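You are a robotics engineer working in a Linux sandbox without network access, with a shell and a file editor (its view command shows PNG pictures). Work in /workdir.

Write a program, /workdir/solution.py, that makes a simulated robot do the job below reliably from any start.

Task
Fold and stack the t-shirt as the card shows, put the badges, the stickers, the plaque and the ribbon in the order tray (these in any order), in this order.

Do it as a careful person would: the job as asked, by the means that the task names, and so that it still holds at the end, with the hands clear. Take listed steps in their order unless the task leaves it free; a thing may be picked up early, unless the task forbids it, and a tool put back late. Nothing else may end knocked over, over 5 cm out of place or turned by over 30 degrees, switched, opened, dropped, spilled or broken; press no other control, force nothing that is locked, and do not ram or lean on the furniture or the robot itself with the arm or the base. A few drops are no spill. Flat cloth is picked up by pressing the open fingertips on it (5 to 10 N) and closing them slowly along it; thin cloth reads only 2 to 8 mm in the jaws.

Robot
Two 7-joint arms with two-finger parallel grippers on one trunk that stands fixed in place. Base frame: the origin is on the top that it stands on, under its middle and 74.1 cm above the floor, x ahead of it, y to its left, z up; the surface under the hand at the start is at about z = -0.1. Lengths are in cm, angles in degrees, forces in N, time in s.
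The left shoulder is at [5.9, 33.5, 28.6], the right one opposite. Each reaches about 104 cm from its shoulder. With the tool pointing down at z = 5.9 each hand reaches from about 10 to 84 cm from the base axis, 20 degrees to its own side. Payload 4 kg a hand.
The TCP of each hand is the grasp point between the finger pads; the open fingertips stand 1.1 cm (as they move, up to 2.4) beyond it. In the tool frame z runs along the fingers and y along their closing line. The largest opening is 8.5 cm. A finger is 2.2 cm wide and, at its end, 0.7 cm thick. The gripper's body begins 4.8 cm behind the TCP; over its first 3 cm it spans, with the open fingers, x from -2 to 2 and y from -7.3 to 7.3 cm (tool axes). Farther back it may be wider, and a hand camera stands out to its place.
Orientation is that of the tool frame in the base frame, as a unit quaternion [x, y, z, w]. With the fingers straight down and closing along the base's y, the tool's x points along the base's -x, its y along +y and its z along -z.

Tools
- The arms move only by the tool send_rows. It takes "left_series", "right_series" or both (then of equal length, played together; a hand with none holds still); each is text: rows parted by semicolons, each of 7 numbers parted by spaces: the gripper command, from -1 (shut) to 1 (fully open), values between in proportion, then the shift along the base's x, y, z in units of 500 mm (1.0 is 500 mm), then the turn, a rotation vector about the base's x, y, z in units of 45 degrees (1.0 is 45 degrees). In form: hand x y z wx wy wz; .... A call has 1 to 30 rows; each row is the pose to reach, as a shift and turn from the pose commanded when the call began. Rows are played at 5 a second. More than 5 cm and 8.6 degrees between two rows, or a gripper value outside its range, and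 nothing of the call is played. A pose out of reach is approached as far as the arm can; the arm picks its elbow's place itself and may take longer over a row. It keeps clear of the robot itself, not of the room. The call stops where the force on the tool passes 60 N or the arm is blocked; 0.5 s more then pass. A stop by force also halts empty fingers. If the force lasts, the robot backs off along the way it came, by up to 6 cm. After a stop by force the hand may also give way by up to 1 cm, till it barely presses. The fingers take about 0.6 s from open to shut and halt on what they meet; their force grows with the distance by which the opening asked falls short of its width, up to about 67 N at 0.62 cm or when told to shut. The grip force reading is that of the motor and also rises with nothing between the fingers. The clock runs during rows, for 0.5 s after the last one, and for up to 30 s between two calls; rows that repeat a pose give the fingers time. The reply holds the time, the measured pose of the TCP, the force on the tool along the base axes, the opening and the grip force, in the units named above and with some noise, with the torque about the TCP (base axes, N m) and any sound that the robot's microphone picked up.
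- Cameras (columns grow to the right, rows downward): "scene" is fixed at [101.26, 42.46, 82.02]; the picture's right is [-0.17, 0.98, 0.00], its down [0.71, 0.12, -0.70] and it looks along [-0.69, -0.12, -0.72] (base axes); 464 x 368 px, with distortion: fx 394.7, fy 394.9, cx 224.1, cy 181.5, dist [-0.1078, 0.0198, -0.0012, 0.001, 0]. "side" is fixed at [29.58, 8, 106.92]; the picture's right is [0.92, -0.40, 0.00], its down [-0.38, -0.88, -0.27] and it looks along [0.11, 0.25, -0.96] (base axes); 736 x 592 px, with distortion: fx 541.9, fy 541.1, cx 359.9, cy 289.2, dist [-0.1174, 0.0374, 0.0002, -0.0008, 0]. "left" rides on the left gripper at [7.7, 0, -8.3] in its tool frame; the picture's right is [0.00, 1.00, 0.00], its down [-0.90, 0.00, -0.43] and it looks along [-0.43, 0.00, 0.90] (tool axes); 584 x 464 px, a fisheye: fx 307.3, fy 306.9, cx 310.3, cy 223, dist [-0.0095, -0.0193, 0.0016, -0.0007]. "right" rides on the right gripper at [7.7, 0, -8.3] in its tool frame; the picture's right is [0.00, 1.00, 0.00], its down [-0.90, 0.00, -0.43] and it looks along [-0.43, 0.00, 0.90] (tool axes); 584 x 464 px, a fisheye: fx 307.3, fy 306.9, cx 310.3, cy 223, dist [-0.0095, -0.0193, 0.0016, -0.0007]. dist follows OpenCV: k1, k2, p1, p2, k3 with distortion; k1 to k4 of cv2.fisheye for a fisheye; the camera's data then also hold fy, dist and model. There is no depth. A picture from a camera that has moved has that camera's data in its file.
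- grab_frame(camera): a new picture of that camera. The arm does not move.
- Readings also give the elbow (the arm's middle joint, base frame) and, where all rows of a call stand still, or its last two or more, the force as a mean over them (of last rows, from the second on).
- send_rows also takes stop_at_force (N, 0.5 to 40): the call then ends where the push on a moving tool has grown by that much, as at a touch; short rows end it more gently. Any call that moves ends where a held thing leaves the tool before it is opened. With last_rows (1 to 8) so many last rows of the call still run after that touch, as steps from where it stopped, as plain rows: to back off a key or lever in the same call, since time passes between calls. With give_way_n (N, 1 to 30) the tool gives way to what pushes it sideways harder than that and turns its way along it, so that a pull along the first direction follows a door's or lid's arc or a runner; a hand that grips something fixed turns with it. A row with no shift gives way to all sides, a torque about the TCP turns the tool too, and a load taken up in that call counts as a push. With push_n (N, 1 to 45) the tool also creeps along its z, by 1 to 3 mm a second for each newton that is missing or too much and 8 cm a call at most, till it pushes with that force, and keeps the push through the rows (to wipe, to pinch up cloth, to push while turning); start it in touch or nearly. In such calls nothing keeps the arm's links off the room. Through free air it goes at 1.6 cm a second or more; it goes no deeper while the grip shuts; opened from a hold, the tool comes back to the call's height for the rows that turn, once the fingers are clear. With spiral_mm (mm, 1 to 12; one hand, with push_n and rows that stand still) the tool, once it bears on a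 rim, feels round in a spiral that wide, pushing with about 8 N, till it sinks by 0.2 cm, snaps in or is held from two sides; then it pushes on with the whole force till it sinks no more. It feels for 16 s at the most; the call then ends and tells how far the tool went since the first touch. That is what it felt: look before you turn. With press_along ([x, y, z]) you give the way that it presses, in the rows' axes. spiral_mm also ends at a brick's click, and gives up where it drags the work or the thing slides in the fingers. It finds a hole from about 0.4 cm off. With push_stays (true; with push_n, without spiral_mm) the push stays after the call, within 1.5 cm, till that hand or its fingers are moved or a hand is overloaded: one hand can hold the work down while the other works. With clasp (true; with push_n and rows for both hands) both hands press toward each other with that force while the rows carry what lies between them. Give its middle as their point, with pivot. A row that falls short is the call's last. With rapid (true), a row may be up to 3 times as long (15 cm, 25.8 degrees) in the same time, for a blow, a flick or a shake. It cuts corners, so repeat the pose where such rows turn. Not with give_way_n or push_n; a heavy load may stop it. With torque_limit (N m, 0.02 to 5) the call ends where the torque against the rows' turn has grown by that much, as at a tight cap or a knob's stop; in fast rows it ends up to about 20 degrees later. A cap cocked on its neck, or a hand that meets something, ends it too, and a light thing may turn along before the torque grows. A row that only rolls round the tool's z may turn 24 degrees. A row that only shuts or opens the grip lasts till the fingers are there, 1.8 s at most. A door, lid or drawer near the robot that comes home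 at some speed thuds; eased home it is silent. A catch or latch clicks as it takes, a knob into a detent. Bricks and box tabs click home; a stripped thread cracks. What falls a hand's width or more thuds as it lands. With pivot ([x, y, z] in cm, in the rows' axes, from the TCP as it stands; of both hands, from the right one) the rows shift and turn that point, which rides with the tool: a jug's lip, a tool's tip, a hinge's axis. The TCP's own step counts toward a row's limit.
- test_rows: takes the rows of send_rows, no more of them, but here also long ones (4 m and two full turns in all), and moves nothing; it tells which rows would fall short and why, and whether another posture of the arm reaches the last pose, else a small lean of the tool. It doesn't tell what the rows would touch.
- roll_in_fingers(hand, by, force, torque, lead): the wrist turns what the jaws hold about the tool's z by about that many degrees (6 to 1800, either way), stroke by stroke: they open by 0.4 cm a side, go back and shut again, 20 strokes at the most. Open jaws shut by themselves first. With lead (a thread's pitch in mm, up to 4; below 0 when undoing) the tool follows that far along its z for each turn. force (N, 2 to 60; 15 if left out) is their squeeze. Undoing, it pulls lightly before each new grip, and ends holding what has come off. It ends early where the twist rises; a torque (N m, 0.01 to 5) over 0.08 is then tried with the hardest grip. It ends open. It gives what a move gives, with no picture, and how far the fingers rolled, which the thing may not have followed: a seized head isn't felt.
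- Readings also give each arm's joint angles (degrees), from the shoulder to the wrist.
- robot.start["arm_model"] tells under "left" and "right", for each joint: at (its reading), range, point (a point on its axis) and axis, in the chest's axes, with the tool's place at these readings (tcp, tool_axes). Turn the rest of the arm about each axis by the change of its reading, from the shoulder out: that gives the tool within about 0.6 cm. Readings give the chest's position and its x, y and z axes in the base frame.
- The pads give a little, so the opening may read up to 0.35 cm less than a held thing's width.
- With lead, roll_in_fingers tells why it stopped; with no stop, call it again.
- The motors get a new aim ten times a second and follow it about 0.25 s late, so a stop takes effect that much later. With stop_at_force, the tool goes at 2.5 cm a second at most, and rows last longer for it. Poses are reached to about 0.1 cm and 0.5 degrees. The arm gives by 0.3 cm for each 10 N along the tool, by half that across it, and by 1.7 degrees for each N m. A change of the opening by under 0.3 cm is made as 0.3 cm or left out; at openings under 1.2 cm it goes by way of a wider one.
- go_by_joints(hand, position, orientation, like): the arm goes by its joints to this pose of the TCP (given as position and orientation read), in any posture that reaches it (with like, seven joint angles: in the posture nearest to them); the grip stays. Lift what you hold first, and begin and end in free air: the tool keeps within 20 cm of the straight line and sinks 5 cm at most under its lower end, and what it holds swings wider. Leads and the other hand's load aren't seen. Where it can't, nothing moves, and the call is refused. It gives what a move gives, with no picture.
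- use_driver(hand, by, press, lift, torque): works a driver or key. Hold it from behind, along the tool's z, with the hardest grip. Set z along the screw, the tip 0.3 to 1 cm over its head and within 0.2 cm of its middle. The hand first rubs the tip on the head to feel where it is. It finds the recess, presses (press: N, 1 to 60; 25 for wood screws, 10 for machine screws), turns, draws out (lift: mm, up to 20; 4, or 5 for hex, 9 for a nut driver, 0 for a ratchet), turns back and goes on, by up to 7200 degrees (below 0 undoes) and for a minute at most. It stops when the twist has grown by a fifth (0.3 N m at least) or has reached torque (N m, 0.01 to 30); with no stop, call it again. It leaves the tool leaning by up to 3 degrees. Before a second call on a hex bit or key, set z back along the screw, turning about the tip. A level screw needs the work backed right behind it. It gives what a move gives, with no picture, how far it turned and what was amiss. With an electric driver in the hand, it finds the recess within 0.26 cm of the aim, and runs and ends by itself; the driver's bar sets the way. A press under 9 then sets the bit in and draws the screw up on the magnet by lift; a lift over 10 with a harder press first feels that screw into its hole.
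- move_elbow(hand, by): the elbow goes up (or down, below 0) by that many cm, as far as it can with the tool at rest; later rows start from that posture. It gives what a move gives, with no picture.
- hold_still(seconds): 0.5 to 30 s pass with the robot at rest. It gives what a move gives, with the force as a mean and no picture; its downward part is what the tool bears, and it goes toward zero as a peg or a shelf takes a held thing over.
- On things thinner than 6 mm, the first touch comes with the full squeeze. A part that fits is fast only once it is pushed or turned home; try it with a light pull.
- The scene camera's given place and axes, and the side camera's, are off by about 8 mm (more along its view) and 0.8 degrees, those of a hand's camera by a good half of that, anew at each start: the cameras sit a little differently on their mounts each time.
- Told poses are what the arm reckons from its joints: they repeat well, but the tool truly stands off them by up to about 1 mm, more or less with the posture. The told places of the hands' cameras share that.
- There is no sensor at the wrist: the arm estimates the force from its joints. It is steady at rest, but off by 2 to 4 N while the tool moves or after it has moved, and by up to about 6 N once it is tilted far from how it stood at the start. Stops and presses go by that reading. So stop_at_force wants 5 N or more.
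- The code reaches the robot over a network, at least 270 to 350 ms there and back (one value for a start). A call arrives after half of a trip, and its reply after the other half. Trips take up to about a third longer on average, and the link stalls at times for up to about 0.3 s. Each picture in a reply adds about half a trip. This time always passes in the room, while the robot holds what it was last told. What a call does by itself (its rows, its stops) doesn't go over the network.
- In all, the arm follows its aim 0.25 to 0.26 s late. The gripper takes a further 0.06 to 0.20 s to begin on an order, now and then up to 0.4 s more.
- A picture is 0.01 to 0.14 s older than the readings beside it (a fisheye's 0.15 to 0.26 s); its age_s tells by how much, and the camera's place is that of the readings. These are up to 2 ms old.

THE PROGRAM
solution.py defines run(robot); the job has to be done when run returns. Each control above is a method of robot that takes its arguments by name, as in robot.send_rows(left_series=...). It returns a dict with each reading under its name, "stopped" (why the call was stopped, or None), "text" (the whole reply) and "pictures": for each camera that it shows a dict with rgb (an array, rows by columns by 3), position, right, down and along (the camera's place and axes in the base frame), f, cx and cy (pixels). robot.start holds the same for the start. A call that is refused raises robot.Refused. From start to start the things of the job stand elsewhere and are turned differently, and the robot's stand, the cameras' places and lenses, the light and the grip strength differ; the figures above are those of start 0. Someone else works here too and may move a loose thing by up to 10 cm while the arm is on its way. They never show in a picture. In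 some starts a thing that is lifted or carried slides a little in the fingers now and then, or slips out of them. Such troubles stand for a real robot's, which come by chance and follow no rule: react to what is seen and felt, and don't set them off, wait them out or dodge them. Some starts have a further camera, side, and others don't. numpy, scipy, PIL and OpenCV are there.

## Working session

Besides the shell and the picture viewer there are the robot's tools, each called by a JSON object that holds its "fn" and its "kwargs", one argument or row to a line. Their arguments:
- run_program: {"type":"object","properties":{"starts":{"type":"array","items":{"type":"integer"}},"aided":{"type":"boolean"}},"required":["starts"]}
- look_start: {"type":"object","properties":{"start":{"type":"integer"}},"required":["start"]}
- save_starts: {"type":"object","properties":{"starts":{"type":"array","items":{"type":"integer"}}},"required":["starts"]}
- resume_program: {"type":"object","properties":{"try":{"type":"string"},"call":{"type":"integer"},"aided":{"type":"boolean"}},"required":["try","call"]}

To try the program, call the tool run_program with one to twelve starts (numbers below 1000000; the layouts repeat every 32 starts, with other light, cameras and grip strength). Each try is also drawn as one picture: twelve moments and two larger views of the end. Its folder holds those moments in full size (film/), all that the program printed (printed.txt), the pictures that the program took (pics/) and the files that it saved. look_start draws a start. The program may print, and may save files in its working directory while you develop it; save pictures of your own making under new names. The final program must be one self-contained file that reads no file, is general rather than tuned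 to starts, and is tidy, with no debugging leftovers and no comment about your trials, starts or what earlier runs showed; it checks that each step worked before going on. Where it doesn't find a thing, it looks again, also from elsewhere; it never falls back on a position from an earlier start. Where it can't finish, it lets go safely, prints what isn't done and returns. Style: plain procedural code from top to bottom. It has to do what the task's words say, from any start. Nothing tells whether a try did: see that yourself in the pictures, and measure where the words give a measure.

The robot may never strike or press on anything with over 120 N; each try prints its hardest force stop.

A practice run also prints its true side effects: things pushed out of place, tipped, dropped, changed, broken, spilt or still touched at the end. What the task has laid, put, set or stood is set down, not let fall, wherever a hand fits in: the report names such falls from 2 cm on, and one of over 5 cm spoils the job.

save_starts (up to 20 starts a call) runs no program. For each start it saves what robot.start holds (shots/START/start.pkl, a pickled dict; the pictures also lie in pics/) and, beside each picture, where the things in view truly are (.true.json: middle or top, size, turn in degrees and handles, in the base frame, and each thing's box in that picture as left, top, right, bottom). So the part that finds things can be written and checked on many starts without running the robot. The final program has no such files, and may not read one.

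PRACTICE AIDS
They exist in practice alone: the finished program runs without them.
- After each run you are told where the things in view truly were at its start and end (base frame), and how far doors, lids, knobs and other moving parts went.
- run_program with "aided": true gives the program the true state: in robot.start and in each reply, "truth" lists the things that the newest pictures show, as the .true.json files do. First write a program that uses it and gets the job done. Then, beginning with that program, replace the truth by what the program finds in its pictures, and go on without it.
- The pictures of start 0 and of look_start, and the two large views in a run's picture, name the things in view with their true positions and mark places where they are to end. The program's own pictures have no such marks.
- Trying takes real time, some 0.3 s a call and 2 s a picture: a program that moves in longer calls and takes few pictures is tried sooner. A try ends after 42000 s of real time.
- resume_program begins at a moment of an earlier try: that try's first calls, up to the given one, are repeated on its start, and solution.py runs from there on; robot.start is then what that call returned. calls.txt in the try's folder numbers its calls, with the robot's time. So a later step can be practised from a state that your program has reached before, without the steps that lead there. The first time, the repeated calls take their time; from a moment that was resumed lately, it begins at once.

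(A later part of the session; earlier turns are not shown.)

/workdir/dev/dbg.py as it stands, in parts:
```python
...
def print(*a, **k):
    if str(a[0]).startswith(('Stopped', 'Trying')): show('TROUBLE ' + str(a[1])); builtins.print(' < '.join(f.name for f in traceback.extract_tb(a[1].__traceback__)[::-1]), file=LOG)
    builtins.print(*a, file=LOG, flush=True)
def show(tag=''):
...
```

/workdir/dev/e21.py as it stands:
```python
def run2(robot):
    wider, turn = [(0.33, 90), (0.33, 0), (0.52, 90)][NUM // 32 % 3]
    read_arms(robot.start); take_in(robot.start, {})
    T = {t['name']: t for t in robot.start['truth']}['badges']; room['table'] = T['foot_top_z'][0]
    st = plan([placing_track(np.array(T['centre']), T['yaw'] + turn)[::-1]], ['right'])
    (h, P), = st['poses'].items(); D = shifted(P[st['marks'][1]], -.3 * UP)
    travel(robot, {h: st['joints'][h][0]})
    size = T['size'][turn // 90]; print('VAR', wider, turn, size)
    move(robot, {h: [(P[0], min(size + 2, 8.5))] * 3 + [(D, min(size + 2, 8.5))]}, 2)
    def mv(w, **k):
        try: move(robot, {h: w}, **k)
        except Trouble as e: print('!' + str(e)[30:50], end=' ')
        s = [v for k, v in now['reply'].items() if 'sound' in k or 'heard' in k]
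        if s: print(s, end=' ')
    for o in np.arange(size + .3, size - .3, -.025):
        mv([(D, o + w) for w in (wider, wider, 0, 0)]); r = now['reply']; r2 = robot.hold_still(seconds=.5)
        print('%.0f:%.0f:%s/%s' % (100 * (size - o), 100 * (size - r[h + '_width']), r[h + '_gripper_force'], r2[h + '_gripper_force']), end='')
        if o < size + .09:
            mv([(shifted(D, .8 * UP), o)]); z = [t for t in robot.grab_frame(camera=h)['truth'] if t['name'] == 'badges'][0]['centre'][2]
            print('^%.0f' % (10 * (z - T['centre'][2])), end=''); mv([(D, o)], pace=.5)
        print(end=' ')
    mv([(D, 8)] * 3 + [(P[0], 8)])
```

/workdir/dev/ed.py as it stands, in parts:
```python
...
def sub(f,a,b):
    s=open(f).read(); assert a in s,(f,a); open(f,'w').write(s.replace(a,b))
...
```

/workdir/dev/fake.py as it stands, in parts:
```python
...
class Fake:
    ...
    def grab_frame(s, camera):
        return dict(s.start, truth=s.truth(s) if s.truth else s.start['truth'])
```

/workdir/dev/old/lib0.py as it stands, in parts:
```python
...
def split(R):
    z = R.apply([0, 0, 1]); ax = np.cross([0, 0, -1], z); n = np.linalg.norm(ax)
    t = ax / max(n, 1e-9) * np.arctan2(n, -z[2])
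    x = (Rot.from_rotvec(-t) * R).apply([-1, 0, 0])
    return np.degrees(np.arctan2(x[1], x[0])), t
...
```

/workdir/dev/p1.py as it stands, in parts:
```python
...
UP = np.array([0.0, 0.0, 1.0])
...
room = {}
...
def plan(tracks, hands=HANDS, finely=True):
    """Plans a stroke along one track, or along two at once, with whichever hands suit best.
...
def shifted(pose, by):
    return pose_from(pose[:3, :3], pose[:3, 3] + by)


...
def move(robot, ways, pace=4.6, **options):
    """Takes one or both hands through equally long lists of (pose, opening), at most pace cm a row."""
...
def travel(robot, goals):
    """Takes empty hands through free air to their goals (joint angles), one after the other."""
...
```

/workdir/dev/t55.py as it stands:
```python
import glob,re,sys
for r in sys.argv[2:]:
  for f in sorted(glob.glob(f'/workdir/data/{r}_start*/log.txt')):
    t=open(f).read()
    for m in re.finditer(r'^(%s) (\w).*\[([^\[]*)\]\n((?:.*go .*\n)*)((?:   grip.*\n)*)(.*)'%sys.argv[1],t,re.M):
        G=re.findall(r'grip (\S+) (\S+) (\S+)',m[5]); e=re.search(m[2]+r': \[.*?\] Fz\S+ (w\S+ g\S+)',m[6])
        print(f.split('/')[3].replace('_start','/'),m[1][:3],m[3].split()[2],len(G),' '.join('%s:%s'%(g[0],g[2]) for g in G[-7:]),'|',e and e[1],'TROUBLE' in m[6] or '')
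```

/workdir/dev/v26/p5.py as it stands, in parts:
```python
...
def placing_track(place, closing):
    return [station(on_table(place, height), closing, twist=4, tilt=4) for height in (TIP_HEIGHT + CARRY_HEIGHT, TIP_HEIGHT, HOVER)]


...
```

{"fn": "run_program", "kwargs": {
  "starts": [1,33,65,385,5,37,27,59],
  "aided": true
}}

```text
start 1: the program ran to its end; ended at 9 s after 4 calls; force stops 0; side effects: none; picture: runs/028_start1/film.png
truly, at the start (base frame, cm): green t-shirt middle [29.1, -14.9, 3.2], its own corners (two of the hem, then the upper outer ends) [[26.0, -22.2, 0.1], [28.5, -15.4, 0.1], [40.1, -14.8, 0.1], [19.8, -16.5, 0.1]], the middle of its top edge [34.8, -8.4, 0.5], 21% lying open; badges middle [42.7, -36.7, 1.5], turned 37.0 degrees; order tray top [61.4, -33.7, 0.4], turned -43.0 degrees; stickers middle [48.5, -40.5, 1.7], turned -39.0 degrees; plaque middle [52.6, -46.8, 1.1], turned 67.0 degrees; ribbon middle [59.6, -53.2, 1.3], turned -172.0 degrees; folded green t-shirt middle [33.5, -53.8, 3.0]; folded green t-shirt middle [33.3, -53.0, 1.0]; order tray middle [61.4, -33.7, 1.5], turned -43.0 degrees
truly, at the end (base frame, cm): green t-shirt middle [29.1, -14.9, 3.2], its own corners (two of the hem, then the upper outer ends) [[26.0, -22.2, 0.1], [28.5, -15.4, 0.1], [40.1, -14.8, 0.1], [19.8, -16.5, 0.1]], the middle of its top edge [34.8, -8.4, 0.5], 21% lying open; badges middle [42.7, -36.7, 1.5], turned 37.0 degrees; order tray top [61.4, -33.7, 0.4], turned -43.0 degrees; stickers middle [48.5, -40.5, 1.7], turned -39.0 degrees; plaque middle [52.6, -46.8, 1.1], turned 67.0 degrees; ribbon middle [59.6, -53.2, 1.3], turned -172.0 degrees; folded green t-shirt middle [33.3, -53.0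, 1.0]; order tray middle [61.4, -33.7, 1.5], turned -43.0 degrees; folded green t-shirt middle [33.5, -53.8, 3.0]

start 33: the program ran to its end; ended at 12 s after 4 calls; force stops 0; side effects: none; picture: runs/028_start33/film.png
truly, at the start (base frame, cm): green t-shirt middle [29.1, -14.9, 3.2], its own corners (two of the hem, then the upper outer ends) [[26.0, -22.2, 0.1], [28.5, -15.4, 0.1], [40.1, -14.8, 0.1], [19.8, -16.5, 0.1]], the middle of its top edge [34.8, -8.4, 0.5], 21% lying open; badges middle [42.7, -36.7, 1.5], turned 37.0 degrees; order tray top [61.4, -33.7, 0.4], turned -43.0 degrees; stickers middle [48.5, -40.5, 1.7], turned -39.0 degrees; plaque middle [52.6, -46.8, 1.1], turned 67.0 degrees; ribbon middle [59.6, -53.2, 1.3], turned -172.0 degrees; folded green t-shirt middle [33.5, -53.8, 3.0]; folded green t-shirt middle [33.3, -53.0, 1.0]; order tray middle [61.4, -33.7, 1.5], turned -43.0 degrees
truly, at the end (base frame, cm): green t-shirt middle [29.1, -14.9, 3.2], its own corners (two of the hem, then the upper outer ends) [[26.0, -22.2, 0.1], [28.5, -15.4, 0.1], [40.1, -14.8, 0.1], [19.8, -16.5, 0.1]], the middle of its top edge [34.8, -8.4, 0.5], 21% lying open; badges middle [40.8, -29.9, 1.5], turned 37.0 degrees; order tray top [61.4, -33.7, 0.4], turned -43.0 degrees; stickers middle [48.5, -40.5, 1.7], turned -39.0 degrees; plaque middle [52.6, -46.8, 1.1], turned 67.0 degrees; ribbon middle [59.6, -53.2, 1.3], turned -172.0 degrees; folded green t-shirt middle [33.3, -53.0, 1.0]; order tray middle [61.4, -33.7, 1.5], turned -43.0 degrees; folded green t-shirt middle [33.5, -53.8, 3.0]

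start 65: the program ran to its end; ended at 9 s after 4 calls; force stops 0; side effects: none; picture: runs/028_start65/film.png
truly, at the start (base frame, cm): green t-shirt middle [29.1, -14.9, 3.2], its own corners (two of the hem, then the upper outer ends) [[26.0, -22.2, 0.1], [28.5, -15.4, 0.1], [40.1, -14.8, 0.1], [19.8, -16.5, 0.1]], the middle of its top edge [34.8, -8.4, 0.5], 21% lying open; badges middle [42.7, -36.7, 1.5], turned 37.0 degrees; order tray top [61.4, -33.7, 0.4], turned -43.0 degrees; stickers middle [48.5, -40.5, 1.7], turned -39.0 degrees; plaque middle [52.6, -46.8, 1.1], turned 67.0 degrees; ribbon middle [59.6, -53.2, 1.3], turned -172.0 degrees; folded green t-shirt middle [33.5, -53.8, 3.0]; folded green t-shirt middle [33.3, -53.0, 1.0]; order tray middle [61.4, -33.7, 1.5], turned -43.0 degrees
truly, at the end (base frame, cm): green t-shirt middle [29.1, -14.9, 3.2], its own corners (two of the hem, then the upper outer ends) [[26.0, -22.2, 0.1], [28.5, -15.4, 0.1], [40.1, -14.8, 0.1], [19.8, -16.5, 0.1]], the middle of its top edge [34.8, -8.4, 0.5], 21% lying open; badges middle [40.5, -29.0, 2.1], turned 46.0 degrees; order tray top [61.4, -33.7, 0.4], turned -43.0 degrees; stickers middle [48.5, -40.5, 1.7], turned -39.0 degrees; plaque middle [52.6, -46.8, 1.1], turned 67.0 degrees; ribbon middle [59.6, -53.2, 1.3], turned -172.0 degrees; folded green t-shirt middle [33.3, -53.0, 1.0]; order tray middle [61.4, -33.7, 1.5], turned -43.0 degrees; folded green t-shirt middle [33.5, -53.8, 3.0]

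start 385: the program ran to its end; ended at 9 s after 4 calls; force stops 0; side effects: none; picture: runs/028_start385/film.png
truly, at the start (base frame, cm): green t-shirt middle [29.1, -14.9, 3.2], its own corners (two of the hem, then the upper outer ends) [[26.0, -22.3, 0.1], [28.5, -15.4, 0.1], [40.1, -14.8, 0.1], [19.8, -16.5, 0.1]], the middle of its top edge [34.8, -8.4, 0.5], 21% lying open; badges middle [42.7, -36.7, 1.5], turned 37.0 degrees; order tray top [61.4, -33.7, 0.4], turned -43.0 degrees; stickers middle [48.5, -40.5, 1.7], turned -39.0 degrees; plaque middle [52.6, -46.8, 1.1], turned 67.0 degrees; ribbon middle [59.6, -53.2, 1.3], turned -172.0 degrees; folded green t-shirt middle [33.5, -53.8, 3.0]; folded green t-shirt middle [33.3, -53.0, 1.0]; order tray middle [61.4, -33.7, 1.5], turned -43.0 degrees
truly, at the end (base frame, cm): green t-shirt middle [29.1, -14.9, 3.2], its own corners (two of the hem, then the upper outer ends) [[26.0, -22.3, 0.1], [28.5, -15.4, 0.1], [40.1, -14.8, 0.1], [19.8, -16.5, 0.1]], the middle of its top edge [34.8, -8.4, 0.5], 21% lying open; badges middle [42.7, -36.7, 1.5], turned 37.0 degrees; order tray top [61.4, -33.7, 0.4], turned -43.0 degrees; stickers middle [48.5, -40.5, 1.7], turned -39.0 degrees; plaque middle [52.6, -46.8, 1.1], turned 67.0 degrees; ribbon middle [59.6, -53.2, 1.3], turned -172.0 degrees; folded green t-shirt middle [33.3, -53.0, 1.0]; order tray middle [61.4, -33.7, 1.5], turned -43.0 degrees; folded green t-shirt middle [33.5, -53.8, 3.0]

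start 5: the program ran to its end; ended at 14 s after 4 calls; force stops 0; side effects: none; picture: runs/028_start5/film.png
truly, at the start (base frame, cm): green t-shirt middle [29.4, -12.2, 2.9], its own corners (two of the hem, then the upper outer ends) [[23.9, -18.0, -0.1], [28.6, -12.4, -0.1], [39.7, -16.0, -0.1], [20.1, -10.4, -0.1]], the middle of its top edge [37.0, -8.1, 0.3], 20% lying open; badges middle [41.5, -31.2, 1.2], turned 153.0 degrees; order tray top [64.1, -31.4, 0.1], turned -44.0 degrees; stickers middle [45.6, -38.9, 1.4], turned -37.0 degrees; plaque middle [51.0, -44.6, 0.7], turned 4.0 degrees; ribbon middle [48.8, -56.7, 1.0], turned -144.0 degrees; folded green t-shirt middle [31.0, -50.7, 2.7]; folded green t-shirt middle [31.0, -49.9, 0.7]; order tray middle [64.1, -31.4, 1.2], turned -44.0 degrees
truly, at the end (base frame, cm): green t-shirt middle [29.4, -12.2, 2.9], its own corners (two of the hem, then the upper outer ends) [[23.9, -18.0, -0.1], [28.6, -12.4, -0.1], [39.7, -16.0, -0.1], [20.1, -10.4, -0.1]], the middle of its top edge [37.0, -8.1, 0.3], 20% lying open; badges middle [41.5, -31.2, 1.2], turned 153.0 degrees; order tray top [64.1, -31.4, 0.1], turned -44.0 degrees; stickers middle [45.6, -38.9, 1.4], turned -37.0 degrees; plaque middle [51.0, -44.6, 0.7], turned 4.0 degrees; ribbon middle [48.8, -56.7, 1.0], turned -144.0 degrees; folded green t-shirt middle [31.0, -49.9, 0.7]; folded green t-shirt middle [31.0, -50.7, 2.7]; order tray middle [64.1, -31.4, 1.2], turned -44.0 degrees

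start 37: the program ran to its end; ended at 9 s after 4 calls; force stops 0; side effects: none; picture: runs/028_start37/film.png
truly, at the start (base frame, cm): green t-shirt middle [29.4, -12.2, 2.9], its own corners (two of the hem, then the upper outer ends) [[23.9, -18.0, -0.1], [28.6, -12.4, -0.1], [39.7, -16.0, -0.1], [20.1, -10.4, -0.1]], the middle of its top edge [37.0, -8.1, 0.3], 20% lying open; badges middle [41.5, -31.3, 1.2], turned 153.0 degrees; order tray top [64.1, -31.4, 0.1], turned -44.0 degrees; stickers middle [45.6, -38.9, 1.4], turned -37.0 degrees; plaque middle [51.0, -44.6, 0.7], turned 4.0 degrees; ribbon middle [48.8, -56.8, 1.0], turned -144.0 degrees; folded green t-shirt middle [31.0, -50.8, 2.7]; folded green t-shirt middle [31.0, -49.9, 0.7]
truly, at the end (base frame, cm): green t-shirt middle [29.4, -12.2, 2.9], its own corners (two of the hem, then the upper outer ends) [[23.9, -18.0, -0.1], [28.6, -12.4, -0.1], [39.7, -16.0, -0.1], [20.1, -10.4, -0.1]], the middle of its top edge [37.0, -8.1, 0.3], 20% lying open; badges middle [41.5, -31.3, 1.2], turned 153.0 degrees; order tray top [64.1, -31.4, 0.1], turned -44.0 degrees; stickers middle [45.6, -38.9, 1.4], turned -37.0 degrees; plaque middle [51.0, -44.6, 0.7], turned 4.0 degrees; ribbon middle [48.8, -56.8, 1.0], turned -144.0 degrees; folded green t-shirt middle [31.0, -49.9, 0.7]; folded green t-shirt middle [31.0, -50.8, 2.7]; order tray middle [64.1, -31.4, 1.2], turned -44.0 degrees

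start 27: the program ran to its end; ended at 9 s after 4 calls; force stops 0; side effects: none; picture: runs/028_start27/film.png
truly, at the start (base frame, cm): green t-shirt middle [24.2, -7.6, 2.5], its own corners (two of the hem, then the upper outer ends) [[21.9, -15.2, -0.5], [23.6, -8.2, -0.5], [35.2, -6.4, -0.6], [15.1, -10.2, -0.6]], the middle of its top edge [29.2, -0.5, -0.2], 20% lying open; badges middle [37.6, -33.1, 0.6], turned 47.0 degrees; order tray top [56.3, -29.2, -0.3], turned -46.0 degrees; stickers middle [44.7, -37.9, 1.0], turned -27.0 degrees; plaque middle [50.5, -44.1, 0.4], turned 44.0 degrees; ribbon middle [57.4, -49.4, 0.6], turned 28.0 degrees; folded green t-shirt middle [34.5, -53.5, 2.3]; folded green t-shirt middle [34.3, -52.7, 0.3]; order tray middle [56.3, -29.2, 0.9], turned -46.0 degrees
truly, at the end (base frame, cm): green t-shirt middle [24.2, -7.6, 2.5], its own corners (two of the hem, then the upper outer ends) [[21.9, -15.2, -0.5], [23.6, -8.2, -0.5], [35.2, -6.4, -0.6], [15.1, -10.2, -0.6]], the middle of its top edge [29.2, -0.5, -0.2], 20% lying open; badges middle [37.6, -33.1, 0.6], turned 47.0 degrees; order tray top [56.3, -29.2, -0.3], turned -46.0 degrees; stickers middle [44.7, -37.9, 1.0], turned -27.0 degrees; plaque middle [50.5, -44.1, 0.4], turned 44.0 degrees; ribbon middle [57.4, -49.4, 0.6], turned 28.0 degrees; order tray middle [56.3, -29.2, 0.9], turned -46.0 degrees; folded green t-shirt middle [34.3, -52.7, 0.3]; folded green t-shirt middle [34.5, -53.5, 2.3]

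start 59: the program ran to its end; ended at 12 s after 4 calls; force stops 0; side effects: none; picture: runs/028_start59/film.png
truly, at the start (base frame, cm): green t-shirt middle [24.2, -7.6, 2.5], its own corners (two of the hem, then the upper outer ends) [[21.9, -15.2, -0.5], [23.6, -8.2, -0.5], [35.2, -6.4, -0.6], [15.1, -10.2, -0.6]], the middle of its top edge [29.2, -0.5, -0.2], 20% lying open; badges middle [37.6, -33.1, 0.6], turned 47.0 degrees; order tray top [56.3, -29.2, -0.3], turned -46.0 degrees; stickers middle [44.7, -37.9, 1.0], turned -27.0 degrees; plaque middle [50.4, -44.1, 0.4], turned 44.0 degrees; ribbon middle [57.4, -49.4, 0.6], turned 28.0 degrees; folded green t-shirt middle [34.5, -53.5, 2.3]; folded green t-shirt middle [34.3, -52.7, 0.3]; order tray middle [56.3, -29.2, 0.9], turned -46.0 degrees
truly, at the end (base frame, cm): green t-shirt middle [24.2, -7.6, 2.5], its own corners (two of the hem, then the upper outer ends) [[21.9, -15.2, -0.5], [23.6, -8.2, -0.5], [35.2, -6.4, -0.6], [15.1, -10.2, -0.6]], the middle of its top edge [29.2, -0.5, -0.2], 20% lying open; badges middle [37.6, -33.1, 0.6], turned 47.0 degrees; order tray top [56.3, -29.2, -0.3], turned -46.0 degrees; stickers middle [44.7, -37.9, 1.0], turned -27.0 degrees; plaque middle [50.4, -44.1, 0.4], turned 44.0 degrees; ribbon middle [57.4, -49.4, 0.6], turned 28.0 degrees; order tray middle [56.3, -29.2, 0.9], turned -46.0 degrees; folded green t-shirt middle [34.3, -52.7, 0.3]; folded green t-shirt middle [34.5, -53.5, 2.3]
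```

```bash
cd /workdir; tail -5 runs/028_start1/log.txt | cut -c1-200; grep -A1 '^badges' runs/027_start32/log.txt | cut -c1-100; cat runs/028_start33/calls.txt
```

```text
  File "solution.py", line 1410, in print
    if str(a[0]).startswith(('Stopped', 'Trying')): show('TROUBLE ' + str(a[1])); builtins.print(' < '.join(f.name for f in traceback.extract_tb(a[1].__traceback__)[::-1]), file=LOG)
           ~^^^
IndexError: tuple index out of range

badges left cost 0.1 [38.6 32.7 -0.1] [6.5 4.3 4.3 6.5]
   grip 4.32 4.29 0.1
--
badges left cost 0.9 [31.6 30.5 -0.1] [6.5 4.4 4.4 6.6]
   grip 4.35 4.32 0.0
1 5.7 s go_by_joints
2 8.6 s send_rows
3 10.4 s send_rows
4 11.7 s hold_still
```

```bash
cd /workdir/dev; python3 - <<'E'
from ed import *
sub('e21.py',"print(end=' ')","print('',end=' ')")
sub('e21.py',"""    T = {t['name']: t for t in robot.start['truth']}['badges']; room['table'] = T['foot_top_z'][0]
    st = plan([placing_track(np.array(T['centre']), T['yaw'] + turn)[::-1]], ['right'])
    (h, P), = st['poses'].items(); D = shifted(P[st['marks'][1]], -.3 * UP)
    travel(robot, {h: st['joints'][h][0]})
""","""    T = {t['name']: t for t in robot.start['truth']}['badges']; room['table'] = T['foot_top_z'][0]
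    for i in range(2):
        st = plan([placing_track(np.array(T['centre']), T['yaw'] + turn)[::-1]], ['right'])
        (h, P), = st['poses'].items(); D = shifted(P[st['marks'][1]], -.3 * UP)
        travel(robot, {h: st['joints'][h][0]})
        for z in (13, 10, 7.5, 5, 4):
            move(robot, {h: [(shifted(D, z * UP), 8.5)]}); T = {t['name']: t for t in robot.grab_frame(camera=h)['truth']}['badges']
            if not i: print(z, T['centre'][:2], end=' ')
""")
E
bash mk.sh p1.py p2.py p3.py p4.py p5.py p6.py dbg.py e21.py
```

```text
(no output)
```

{"fn": "run_program", "kwargs": {
  "starts": [1,33,449,5,37,27],
  "aided": true
}}

```text
start 1: the program ran to its end; ended at 144 s after 117 calls; force stops 0; side effects: badge box broken; picture: runs/029_start1/film.png
truly, at the start (base frame, cm): green t-shirt middle [29.1, -14.9, 3.2], its own corners (two of the hem, then the upper outer ends) [[26.0, -22.2, 0.1], [28.5, -15.4, 0.1], [40.1, -14.8, 0.1], [19.8, -16.5, 0.1]], the middle of its top edge [34.8, -8.4, 0.5], 21% lying open; badges middle [42.7, -36.7, 1.5], turned 37.0 degrees; order tray top [61.4, -33.7, 0.4], turned -43.0 degrees; stickers middle [48.5, -40.5, 1.7], turned -39.0 degrees; plaque middle [52.6, -46.8, 1.1], turned 67.0 degrees; ribbon middle [59.6, -53.2, 1.3], turned -172.0 degrees; folded green t-shirt middle [33.5, -53.8, 3.0]; folded green t-shirt middle [33.3, -53.0, 1.0]; order tray middle [61.4, -33.7, 1.5], turned -43.0 degrees
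truly, at the end (base frame, cm): green t-shirt middle [29.1, -14.9, 3.2], its own corners (two of the hem, then the upper outer ends) [[26.0, -22.2, 0.1], [28.5, -15.4, 0.1], [40.1, -14.8, 0.1], [19.8, -16.5, 0.1]], the middle of its top edge [34.8, -8.4, 0.5], 21% lying open; badges middle [42.7, -36.7, 1.5], turned 37.0 degrees; order tray top [61.4, -33.7, 0.4], turned -43.0 degrees; stickers middle [48.9, -40.8, 1.7], turned -35.0 degrees; plaque middle [52.6, -46.8, 1.1], turned 67.0 degrees; ribbon middle [59.6, -53.2, 1.3], turned -172.0 degrees; folded green t-shirt middle [33.5, -53.8, 3.0]; folded green t-shirt middle [33.3, -53.0, 1.0]; order tray middle [61.4, -33.7, 1.5], turned -43.0 degrees

start 33: the program ran to its end; ended at 145 s after 117 calls; force stops 0; side effects: none; picture: runs/029_start33/film.png
truly, at the start (base frame, cm): green t-shirt middle [29.1, -14.9, 3.2], its own corners (two of the hem, then the upper outer ends) [[26.0, -22.2, 0.1], [28.5, -15.4, 0.1], [40.1, -14.8, 0.1], [19.8, -16.5, 0.1]], the middle of its top edge [34.8, -8.4, 0.5], 21% lying open; badges middle [42.7, -36.7, 1.5], turned 37.0 degrees; order tray top [61.4, -33.7, 0.4], turned -43.0 degrees; stickers middle [48.5, -40.5, 1.7], turned -39.0 degrees; plaque middle [52.6, -46.8, 1.1], turned 67.0 degrees; ribbon middle [59.6, -53.2, 1.3], turned -172.0 degrees; folded green t-shirt middle [33.5, -53.8, 3.0]; folded green t-shirt middle [33.3, -53.0, 1.0]; order tray middle [61.4, -33.7, 1.5], turned -43.0 degrees
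truly, at the end (base frame, cm): green t-shirt middle [29.1, -14.9, 3.2], its own corners (two of the hem, then the upper outer ends) [[26.0, -22.2, 0.1], [28.5, -15.4, 0.1], [40.1, -14.8, 0.1], [19.8, -16.5, 0.1]], the middle of its top edge [34.8, -8.4, 0.5], 21% lying open; badges middle [42.7, -36.7, 1.5], turned 37.0 degrees; order tray top [61.4, -33.7, 0.4], turned -43.0 degrees; stickers middle [48.5, -40.5, 1.7], turned -39.0 degrees; plaque middle [52.6, -46.8, 1.1], turned 67.0 degrees; ribbon middle [59.6, -53.2, 1.3], turned -172.0 degrees; folded green t-shirt middle [33.5, -53.8, 3.0]; folded green t-shirt middle [33.3, -53.0, 1.0]; order tray middle [61.4, -33.7, 1.5], turned -43.0 degrees

start 449: the program ran to its end; ended at 145 s after 117 calls; force stops 0; side effects: none; picture: runs/029_start449/film.png
truly, at the start (base frame, cm): green t-shirt middle [29.1, -14.9, 3.2], its own corners (two of the hem, then the upper outer ends) [[26.0, -22.2, 0.1], [28.5, -15.4, 0.1], [40.1, -14.8, 0.1], [19.8, -16.5, 0.1]], the middle of its top edge [34.8, -8.4, 0.5], 21% lying open; badges middle [42.7, -36.7, 1.5], turned 37.0 degrees; order tray top [61.4, -33.7, 0.4], turned -43.0 degrees; stickers middle [48.5, -40.5, 1.7], turned -39.0 degrees; plaque middle [52.6, -46.8, 1.1], turned 67.0 degrees; ribbon middle [59.6, -53.2, 1.3], turned -172.0 degrees; folded green t-shirt middle [33.5, -53.8, 3.0]; folded green t-shirt middle [33.3, -53.0, 1.0]; order tray middle [61.4, -33.7, 1.5], turned -43.0 degrees
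truly, at the end (base frame, cm): green t-shirt middle [29.1, -14.9, 3.2], its own corners (two of the hem, then the upper outer ends) [[26.0, -22.2, 0.1], [28.5, -15.4, 0.1], [40.1, -14.8, 0.1], [19.8, -16.5, 0.1]], the middle of its top edge [34.8, -8.4, 0.5], 21% lying open; badges middle [42.7, -36.6, 1.5], turned 37.0 degrees; order tray top [61.4, -33.7, 0.4], turned -43.0 degrees; stickers middle [48.7, -40.7, 1.7], turned -36.0 degrees; plaque middle [52.6, -46.8, 1.1], turned 67.0 degrees; ribbon middle [59.6, -53.2, 1.3], turned -172.0 degrees; folded green t-shirt middle [33.5, -53.8, 3.0]; folded green t-shirt middle [33.3, -53.0, 1.0]; order tray middle [61.4, -33.7, 1.5], turned -43.0 degrees

start 5: the program ran to its end; ended at 147 s after 122 calls; force stops 0; side effects: none; picture: runs/029_start5/film.png
truly, at the start (base frame, cm): green t-shirt middle [29.4, -12.2, 2.9], its own corners (two of the hem, then the upper outer ends) [[23.9, -18.0, -0.1], [28.6, -12.4, -0.1], [39.7, -16.0, -0.1], [20.1, -10.4, -0.1]], the middle of its top edge [37.0, -8.1, 0.3], 20% lying open; badges middle [41.5, -31.2, 1.2], turned 153.0 degrees; order tray top [64.1, -31.4, 0.1], turned -44.0 degrees; stickers middle [45.6, -38.9, 1.4], turned -37.0 degrees; plaque middle [51.0, -44.6, 0.7], turned 4.0 degrees; ribbon middle [48.8, -56.7, 1.0], turned -144.0 degrees; folded green t-shirt middle [31.0, -50.7, 2.7]; folded green t-shirt middle [31.0, -49.9, 0.7]; order tray middle [64.1, -31.4, 1.2], turned -44.0 degrees
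truly, at the end (base frame, cm): green t-shirt middle [29.4, -12.2, 2.9], its own corners (two of the hem, then the upper outer ends) [[23.9, -18.0, -0.1], [28.6, -12.4, -0.1], [39.7, -16.0, -0.1], [20.1, -10.4, -0.1]], the middle of its top edge [37.0, -8.1, 0.3], 20% lying open; badges middle [41.5, -31.2, 1.2], turned 153.0 degrees; order tray top [64.1, -31.4, 0.1], turned -44.0 degrees; stickers middle [45.6, -38.9, 1.4], turned -37.0 degrees; plaque middle [51.0, -44.6, 0.7], turned 4.0 degrees; ribbon middle [48.8, -56.7, 1.0], turned -144.0 degrees; folded green t-shirt middle [31.0, -50.7, 2.7]; folded green t-shirt middle [31.0, -49.9, 0.7]; order tray middle [64.1, -31.4, 1.2], turned -44.0 degrees

start 37: the program ran to its end; ended at 146 s after 117 calls; force stops 0; side effects: none; picture: runs/029_start37/film.png
truly, at the start (base frame, cm): green t-shirt middle [29.4, -12.2, 2.9], its own corners (two of the hem, then the upper outer ends) [[23.9, -18.0, -0.1], [28.6, -12.4, -0.1], [39.7, -16.0, -0.1], [20.1, -10.4, -0.1]], the middle of its top edge [37.0, -8.1, 0.3], 20% lying open; badges middle [41.5, -31.3, 1.2], turned 153.0 degrees; order tray top [64.1, -31.4, 0.1], turned -44.0 degrees; stickers middle [45.6, -38.9, 1.4], turned -37.0 degrees; plaque middle [51.0, -44.6, 0.7], turned 4.0 degrees; ribbon middle [48.8, -56.8, 1.0], turned -144.0 degrees; folded green t-shirt middle [31.0, -50.8, 2.7]; folded green t-shirt middle [31.0, -49.9, 0.7]
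truly, at the end (base frame, cm): green t-shirt middle [29.4, -12.2, 2.9], its own corners (two of the hem, then the upper outer ends) [[23.9, -18.0, -0.1], [28.6, -12.4, -0.1], [39.7, -16.0, -0.1], [20.1, -10.4, -0.1]], the middle of its top edge [37.0, -8.1, 0.3], 20% lying open; badges middle [41.5, -31.3, 1.2], turned 153.0 degrees; order tray top [64.1, -31.4, 0.1], turned -44.0 degrees; stickers middle [45.6, -38.9, 1.4], turned -37.0 degrees; plaque middle [51.0, -44.6, 0.7], turned 4.0 degrees; ribbon middle [48.8, -56.8, 1.0], turned -144.0 degrees; folded green t-shirt middle [31.0, -50.8, 2.7]; folded green t-shirt middle [31.0, -49.9, 0.7]; order tray middle [64.1, -31.4, 1.2], turned -44.0 degrees

start 27: the program ran to its end; ended at 139 s after 117 calls; force stops 0; side effects: none; picture: runs/029_start27/film.png
truly, at the start (base frame, cm): green t-shirt middle [24.2, -7.6, 2.5], its own corners (two of the hem, then the upper outer ends) [[21.9, -15.2, -0.5], [23.6, -8.2, -0.5], [35.2, -6.4, -0.6], [15.1, -10.2, -0.6]], the middle of its top edge [29.2, -0.5, -0.2], 20% lying open; badges middle [37.6, -33.1, 0.6], turned 47.0 degrees; order tray top [56.3, -29.2, -0.3], turned -46.0 degrees; stickers middle [44.7, -37.9, 1.0], turned -27.0 degrees; plaque middle [50.5, -44.1, 0.4], turned 44.0 degrees; ribbon middle [57.4, -49.4, 0.6], turned 28.0 degrees; folded green t-shirt middle [34.5, -53.5, 2.3]; folded green t-shirt middle [34.3, -52.7, 0.3]; order tray middle [56.3, -29.2, 0.9], turned -46.0 degrees
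truly, at the end (base frame, cm): green t-shirt middle [24.2, -7.6, 2.5], its own corners (two of the hem, then the upper outer ends) [[21.9, -15.2, -0.5], [23.6, -8.2, -0.5], [35.2, -6.4, -0.6], [15.1, -10.2, -0.6]], the middle of its top edge [29.2, -0.5, -0.2], 20% lying open; badges middle [37.7, -33.1, 0.6], turned 47.0 degrees; order tray top [56.3, -29.2, -0.3], turned -46.0 degrees; stickers middle [44.7, -37.9, 1.0], turned -27.0 degrees; plaque middle [50.5, -44.1, 0.4], turned 44.0 degrees; ribbon middle [57.4, -49.4, 0.6], turned 28.0 degrees; folded green t-shirt middle [34.5, -53.5, 2.3]; order tray middle [56.3, -29.2, 0.9], turned -46.0 degrees; folded green t-shirt middle [34.3, -52.7, 0.3]
```

```bash
cd /workdir; tail -n 5 runs/029_*/log.txt | cut -c1-700
```

```text
==> runs/029_start1/log.txt <==
^0

28:27:0.0/0.0
^0


==> runs/029_start27/log.txt <==
^8

28:12:5.5/5.3
^9


==> runs/029_start33/log.txt <==
^7

28:-1:7.4/7.1
^8


==> runs/029_start37/log.txt <==
^8

28:9:5.9/5.9
^8


==> runs/029_start449/log.txt <==
^7

28:8:12.6/12.5
^8


==> runs/029_start5/log.txt <==

! the held thing left
30:30:2.7/2.7
^8
```

```bash
cd /workdir; sed -i 's/builtins.print(\*a, file=LOG, flush=True)/builtins.print(*a, file=LOG, flush=True, **k)/' dev/dbg.py; for f in runs/029_*/log.txt; do echo $f; sed -n '/VAR/,$p' $f | tr '\n' ' ' | sed 's/ ^/^/g; s/  */ /g; s/\/[0-9.]*//g; s/the held thing left//g'; echo; done
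```

```text
runs/029_start1/log.txt
VAR 0.33 90 4.3 -30:-35:0.0 -27:-26:0.1 -25:-26:0.0 -22:-26:0.1 -20:-20:0.1 -17:-20:0.2 -15:-20:0.8 -12:-13:0.1 -10:-13:0.1 -7:-13:0.1^0 -5:-1:0.0^0 -2:-1:0.1^0 0:-1:0.1^0 3:-1:0.1^0 5:2:0.0^0 8:5:3.4^7 10:2:1.4^7 13:5:5.3^8 15:5:6.3^8 18:5:7.4^8 20:5:7.9^8 23:42:64.7 ! ^0 25:27:0.0^0 28:27:0.0^0 
runs/029_start27/log.txt
VAR 0.33 90 4.0 -30:-28:0.0 -27:-28:0.0 -25:-28:0.0 -22:-25:0.0 -20:-25:0.0 -17:-15:0.1 -15:-15:0.0 -12:-15:0.0 -10:-11:0.0 -7:-11:0.1^0 -5:-1:0.1^0 -2:-1:0.1^0 0:-1:0.0^0 3:-5:0.0^0 5:6:1.1^9 8:6:1.0^9 10:6:0.9^9 13:9:2.6^8 15:6:0.9^8 18:9:3.7^9 20:9:4.4^8 23:9:5.1^8 25:9:4.7^8 28:12:5.5^9 
runs/029_start33/log.txt
VAR 0.33 0 6.6 -30:-31:0.0 -27:-31:0.0 -25:-31:0.0 -22:-20:0.2 -20:-20:0.1 -17:-20:0.1 -15:-20:0.0 -12:-11:0.1 -10:-11:0.1 -7:-11:0.1^0 -5:-11:0.1^0 -2:-1:0.0^0 0:-1:0.1^0 3:-1:0.0^0 5:-1:0.1^0 8:-1:3.0^7 10:-1:4.4^8 13:-1:5.2^8 15:-1:5.7^7 18:-1:5.3^7 20:-1:6.4^7 23:-1:6.4^7 25:5:10.6^7 28:-1:7.4^8 
runs/029_start37/log.txt
VAR 0.33 0 6.1 -30:-29:0.1 -27:-29:0.1 -25:-29:0.1 -22:-22:0.0 -20:-22:0.0 -17:-22:0.1 -15:-10:0.1 -12:-10:0.0 -10:-10:0.1 -7:-10:0.1^0 -5:-10:0.1^0 -2:-1:0.1^0 0:-1:0.1^0 3:-1:0.1^0 5:2:0.1^0 8:2:0.0^0 10:6:1.3^8 13:6:0.0^8 15:6:1.4^8 18:6:1.9^8 !  20:6:2.5^8 23:6:4.7^7 25:9:5.3^8 28:9:5.9^8 
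runs/029_start449/log.txt
VAR 0.52 90 4.3 -30:-35:0.1 -27:-25:0.1 -25:-25:0.2 -22:-25:0.1 -20:-25:0.1 -17:-16:0.0 -15:-16:0.1 -12:-16:0.1 -10:-16:0.1 -7:-6:0.0^0 -5:-6:0.0^0 -2:-6:0.1^0 0:-6:0.1^0 3:1:0.8^8 5:1:0.0^0 8:1:0.1^0 10:8:4.4^7 13:1:1.6^8 15:8:5.6^8 18:8:6.4^8 20:8:7.3^8 23:8:9.0^8 25:8:8.9^7 28:8:12.6^8 
runs/029_start5/log.txt
VAR 0.33 90 3.9 -30:-26:0.0 -27:-30:0.2 -25:-26:0.1 -22:-26:0.1 -20:-14:0.1 -17:-18:0.2 -15:-18:0.1 -12:-18:0.1 -10:-6:0.0 -7:-6:0.0^0 -5:-6:0.1^0 -2:-6:0.1^0 0:-2:1.2^8 3:-2:0.5^8 5:2:2.7^8 8:2:1.4^8 10:6:3.4^8 13:2:1.6^8 15:6:3.8^8 18:6:5.6^8 20:6:6.2^8 23:10:7.1^9 25:10:7.8^8 28:10:6.9^8 !  30:30:2.7^8 
```

```bash
cd /workdir; for s in 1 5 37; do grep -B6 -A2 '^!' runs/029_start$s/log.txt | tr '\n' ' '; echo; python3 - <<E
import numpy as np
L=[l.split() for l in open('runs/029_start$s/calls.txt')]; t=np.diff([0]+[float(l[1]) for l in L])
print(' '.join('%s%.1f'%(l[3][0],d) for l,d in list(zip(L,t))[-37:]))
E
done; grep -A8 '^badges' data/023_start28/log.txt | head -9 | cut -c1-250 | tail -2; grep -B4 -A1 'TROUBLE' runs/027_start{40,71}/log.txt | cut -d- -f2- | cut -c1-60 | grep grip | tr '\n' ' '; for r in 025 027; do python3 dev/t55.py 'stickers|plaque|ribbon' $r; done | awk '{print $1,$2,$(NF-4),$(NF-3),$(NF-2),$(NF-1),$NF}' | awk '{g=$NF; sub("g","",g); split($4,a,":"); if (g>1.6*a[2]||g<.6*a[2]) print}'
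```

```text
^8  20:5:7.9/8.3 ^8  23:42:64.7/0.2 ! the held thing left ^0  
s1.5 s1.6 h1.4 s1.1 g0.4 s1.5 s1.6 h1.4 s1.1 g0.4 s1.4 s1.7 h1.3 s1.1 g0.3 s1.5 s1.7 h1.3 s1.1 g0.4 s1.5 s1.7 h1.3 s0.9 g0.4 s1.4 s1.7 h1.3 s1.1 g0.4 s1.4 s1.7 h1.4 s1.0 g0.4 s1.4 s2.5
25:10:7.8/7.6 ^8  28:10:6.9/7.2 ^8  ! the held thing left 30:30:2.7/2.7 ^8 
s1.4 s1.6 h1.3 s1.0 g0.3 s1.3 s1.7 h1.3 s1.0 g0.3 s1.4 s1.6 h1.3 s1.1 g0.3 s1.3 s1.8 h1.4 s1.0 g0.3 s1.3 s1.8 h1.4 s1.0 g0.3 s1.4 s1.9 h1.3 s1.0 g0.3 s1.4 s1.8 h1.3 s1.0 g0.3 s1.4 s2.4
15:6:1.4/1.8 ^8  18:6:1.9/2.0 ^8  ! the held thing left 20:6:2.5/2.8 ^8 
s1.4 s1.6 h1.4 s1.1 g0.4 s1.4 s1.7 h1.3 s1.1 g0.3 s1.4 s1.7 h1.4 s1.1 g0.4 s1.4 s2.8 h1.3 s1.1 g0.4 s1.9 s2.4 h1.4 s1.0 g0.4 s1.4 s1.9 h1.4 s1.0 g0.4 s1.4 s2.1 h1.3 s1.1 g0.4 s1.4 s2.5
Trying again: stopped in row 1 (right hand): the held thing left the tool; the commanded pose is now the measured one
badges right cost 0.2 [ 34.  -32.8  -0.9] [ 7.   4.6  4.6  6.8 16. ] [ 55.8 -31.8  -0.9]
   grip 3.92 4.08 18.1    grip 4.10 4.12 0.0    grip 4.68 4.73 0.1    grip 4.53 4.51 0.1    grip 4.37 4.4 0.1    grip 4.21 4.25 1.8 025/35 sti 4.38:0.0 4.22:7.5 | w4.36 g7.1
025/35 rib 4.28:0.1 4.13:16.1 | w4.28 g16.4
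025/44 pla 3.75:0.0 3.60:7.4 | w3.72 g17.0
025/47 pla 0 | w8.52 g0.1 True
025/58 pla 4.17:0.6 4.02:6.4 | w4.12 g6.5
025/58 rib 4.30:0.0 4.14:9.5 | w4.32 g8.8
027/40 rib 4.10:0.0 | w4.08 g3.2 True
027/41 sti 4.71:3.7 4.55:15.7 | w4.8 g16.0
027/41 pla 6.98:1.9 6.82:16.1 | w7.08 g16.4
027/41 rib 4.48:2.6 4.32:15.9 | w4.56 g16.1
027/45 pla 3.69:2.1 3.53:15.7 | w3.76 g16.0
027/45 rib 4.16:2.0 4.00:16.3 | w4.24 g16.7
027/60 rib 4.02:1.5 3.87:5.8 | w4.16 g20.2
027/71 sti 4.21:1.8 | w4.16 g6.5 True
027/71 rib 4.62:0.0 4.46:7.1 | w4.6 g17.8
027/82 pla 0 | w8.48 g0.0 True
027/89 rib 4.14:4.0 3.99:12.0 | w4.25 g12.5
```

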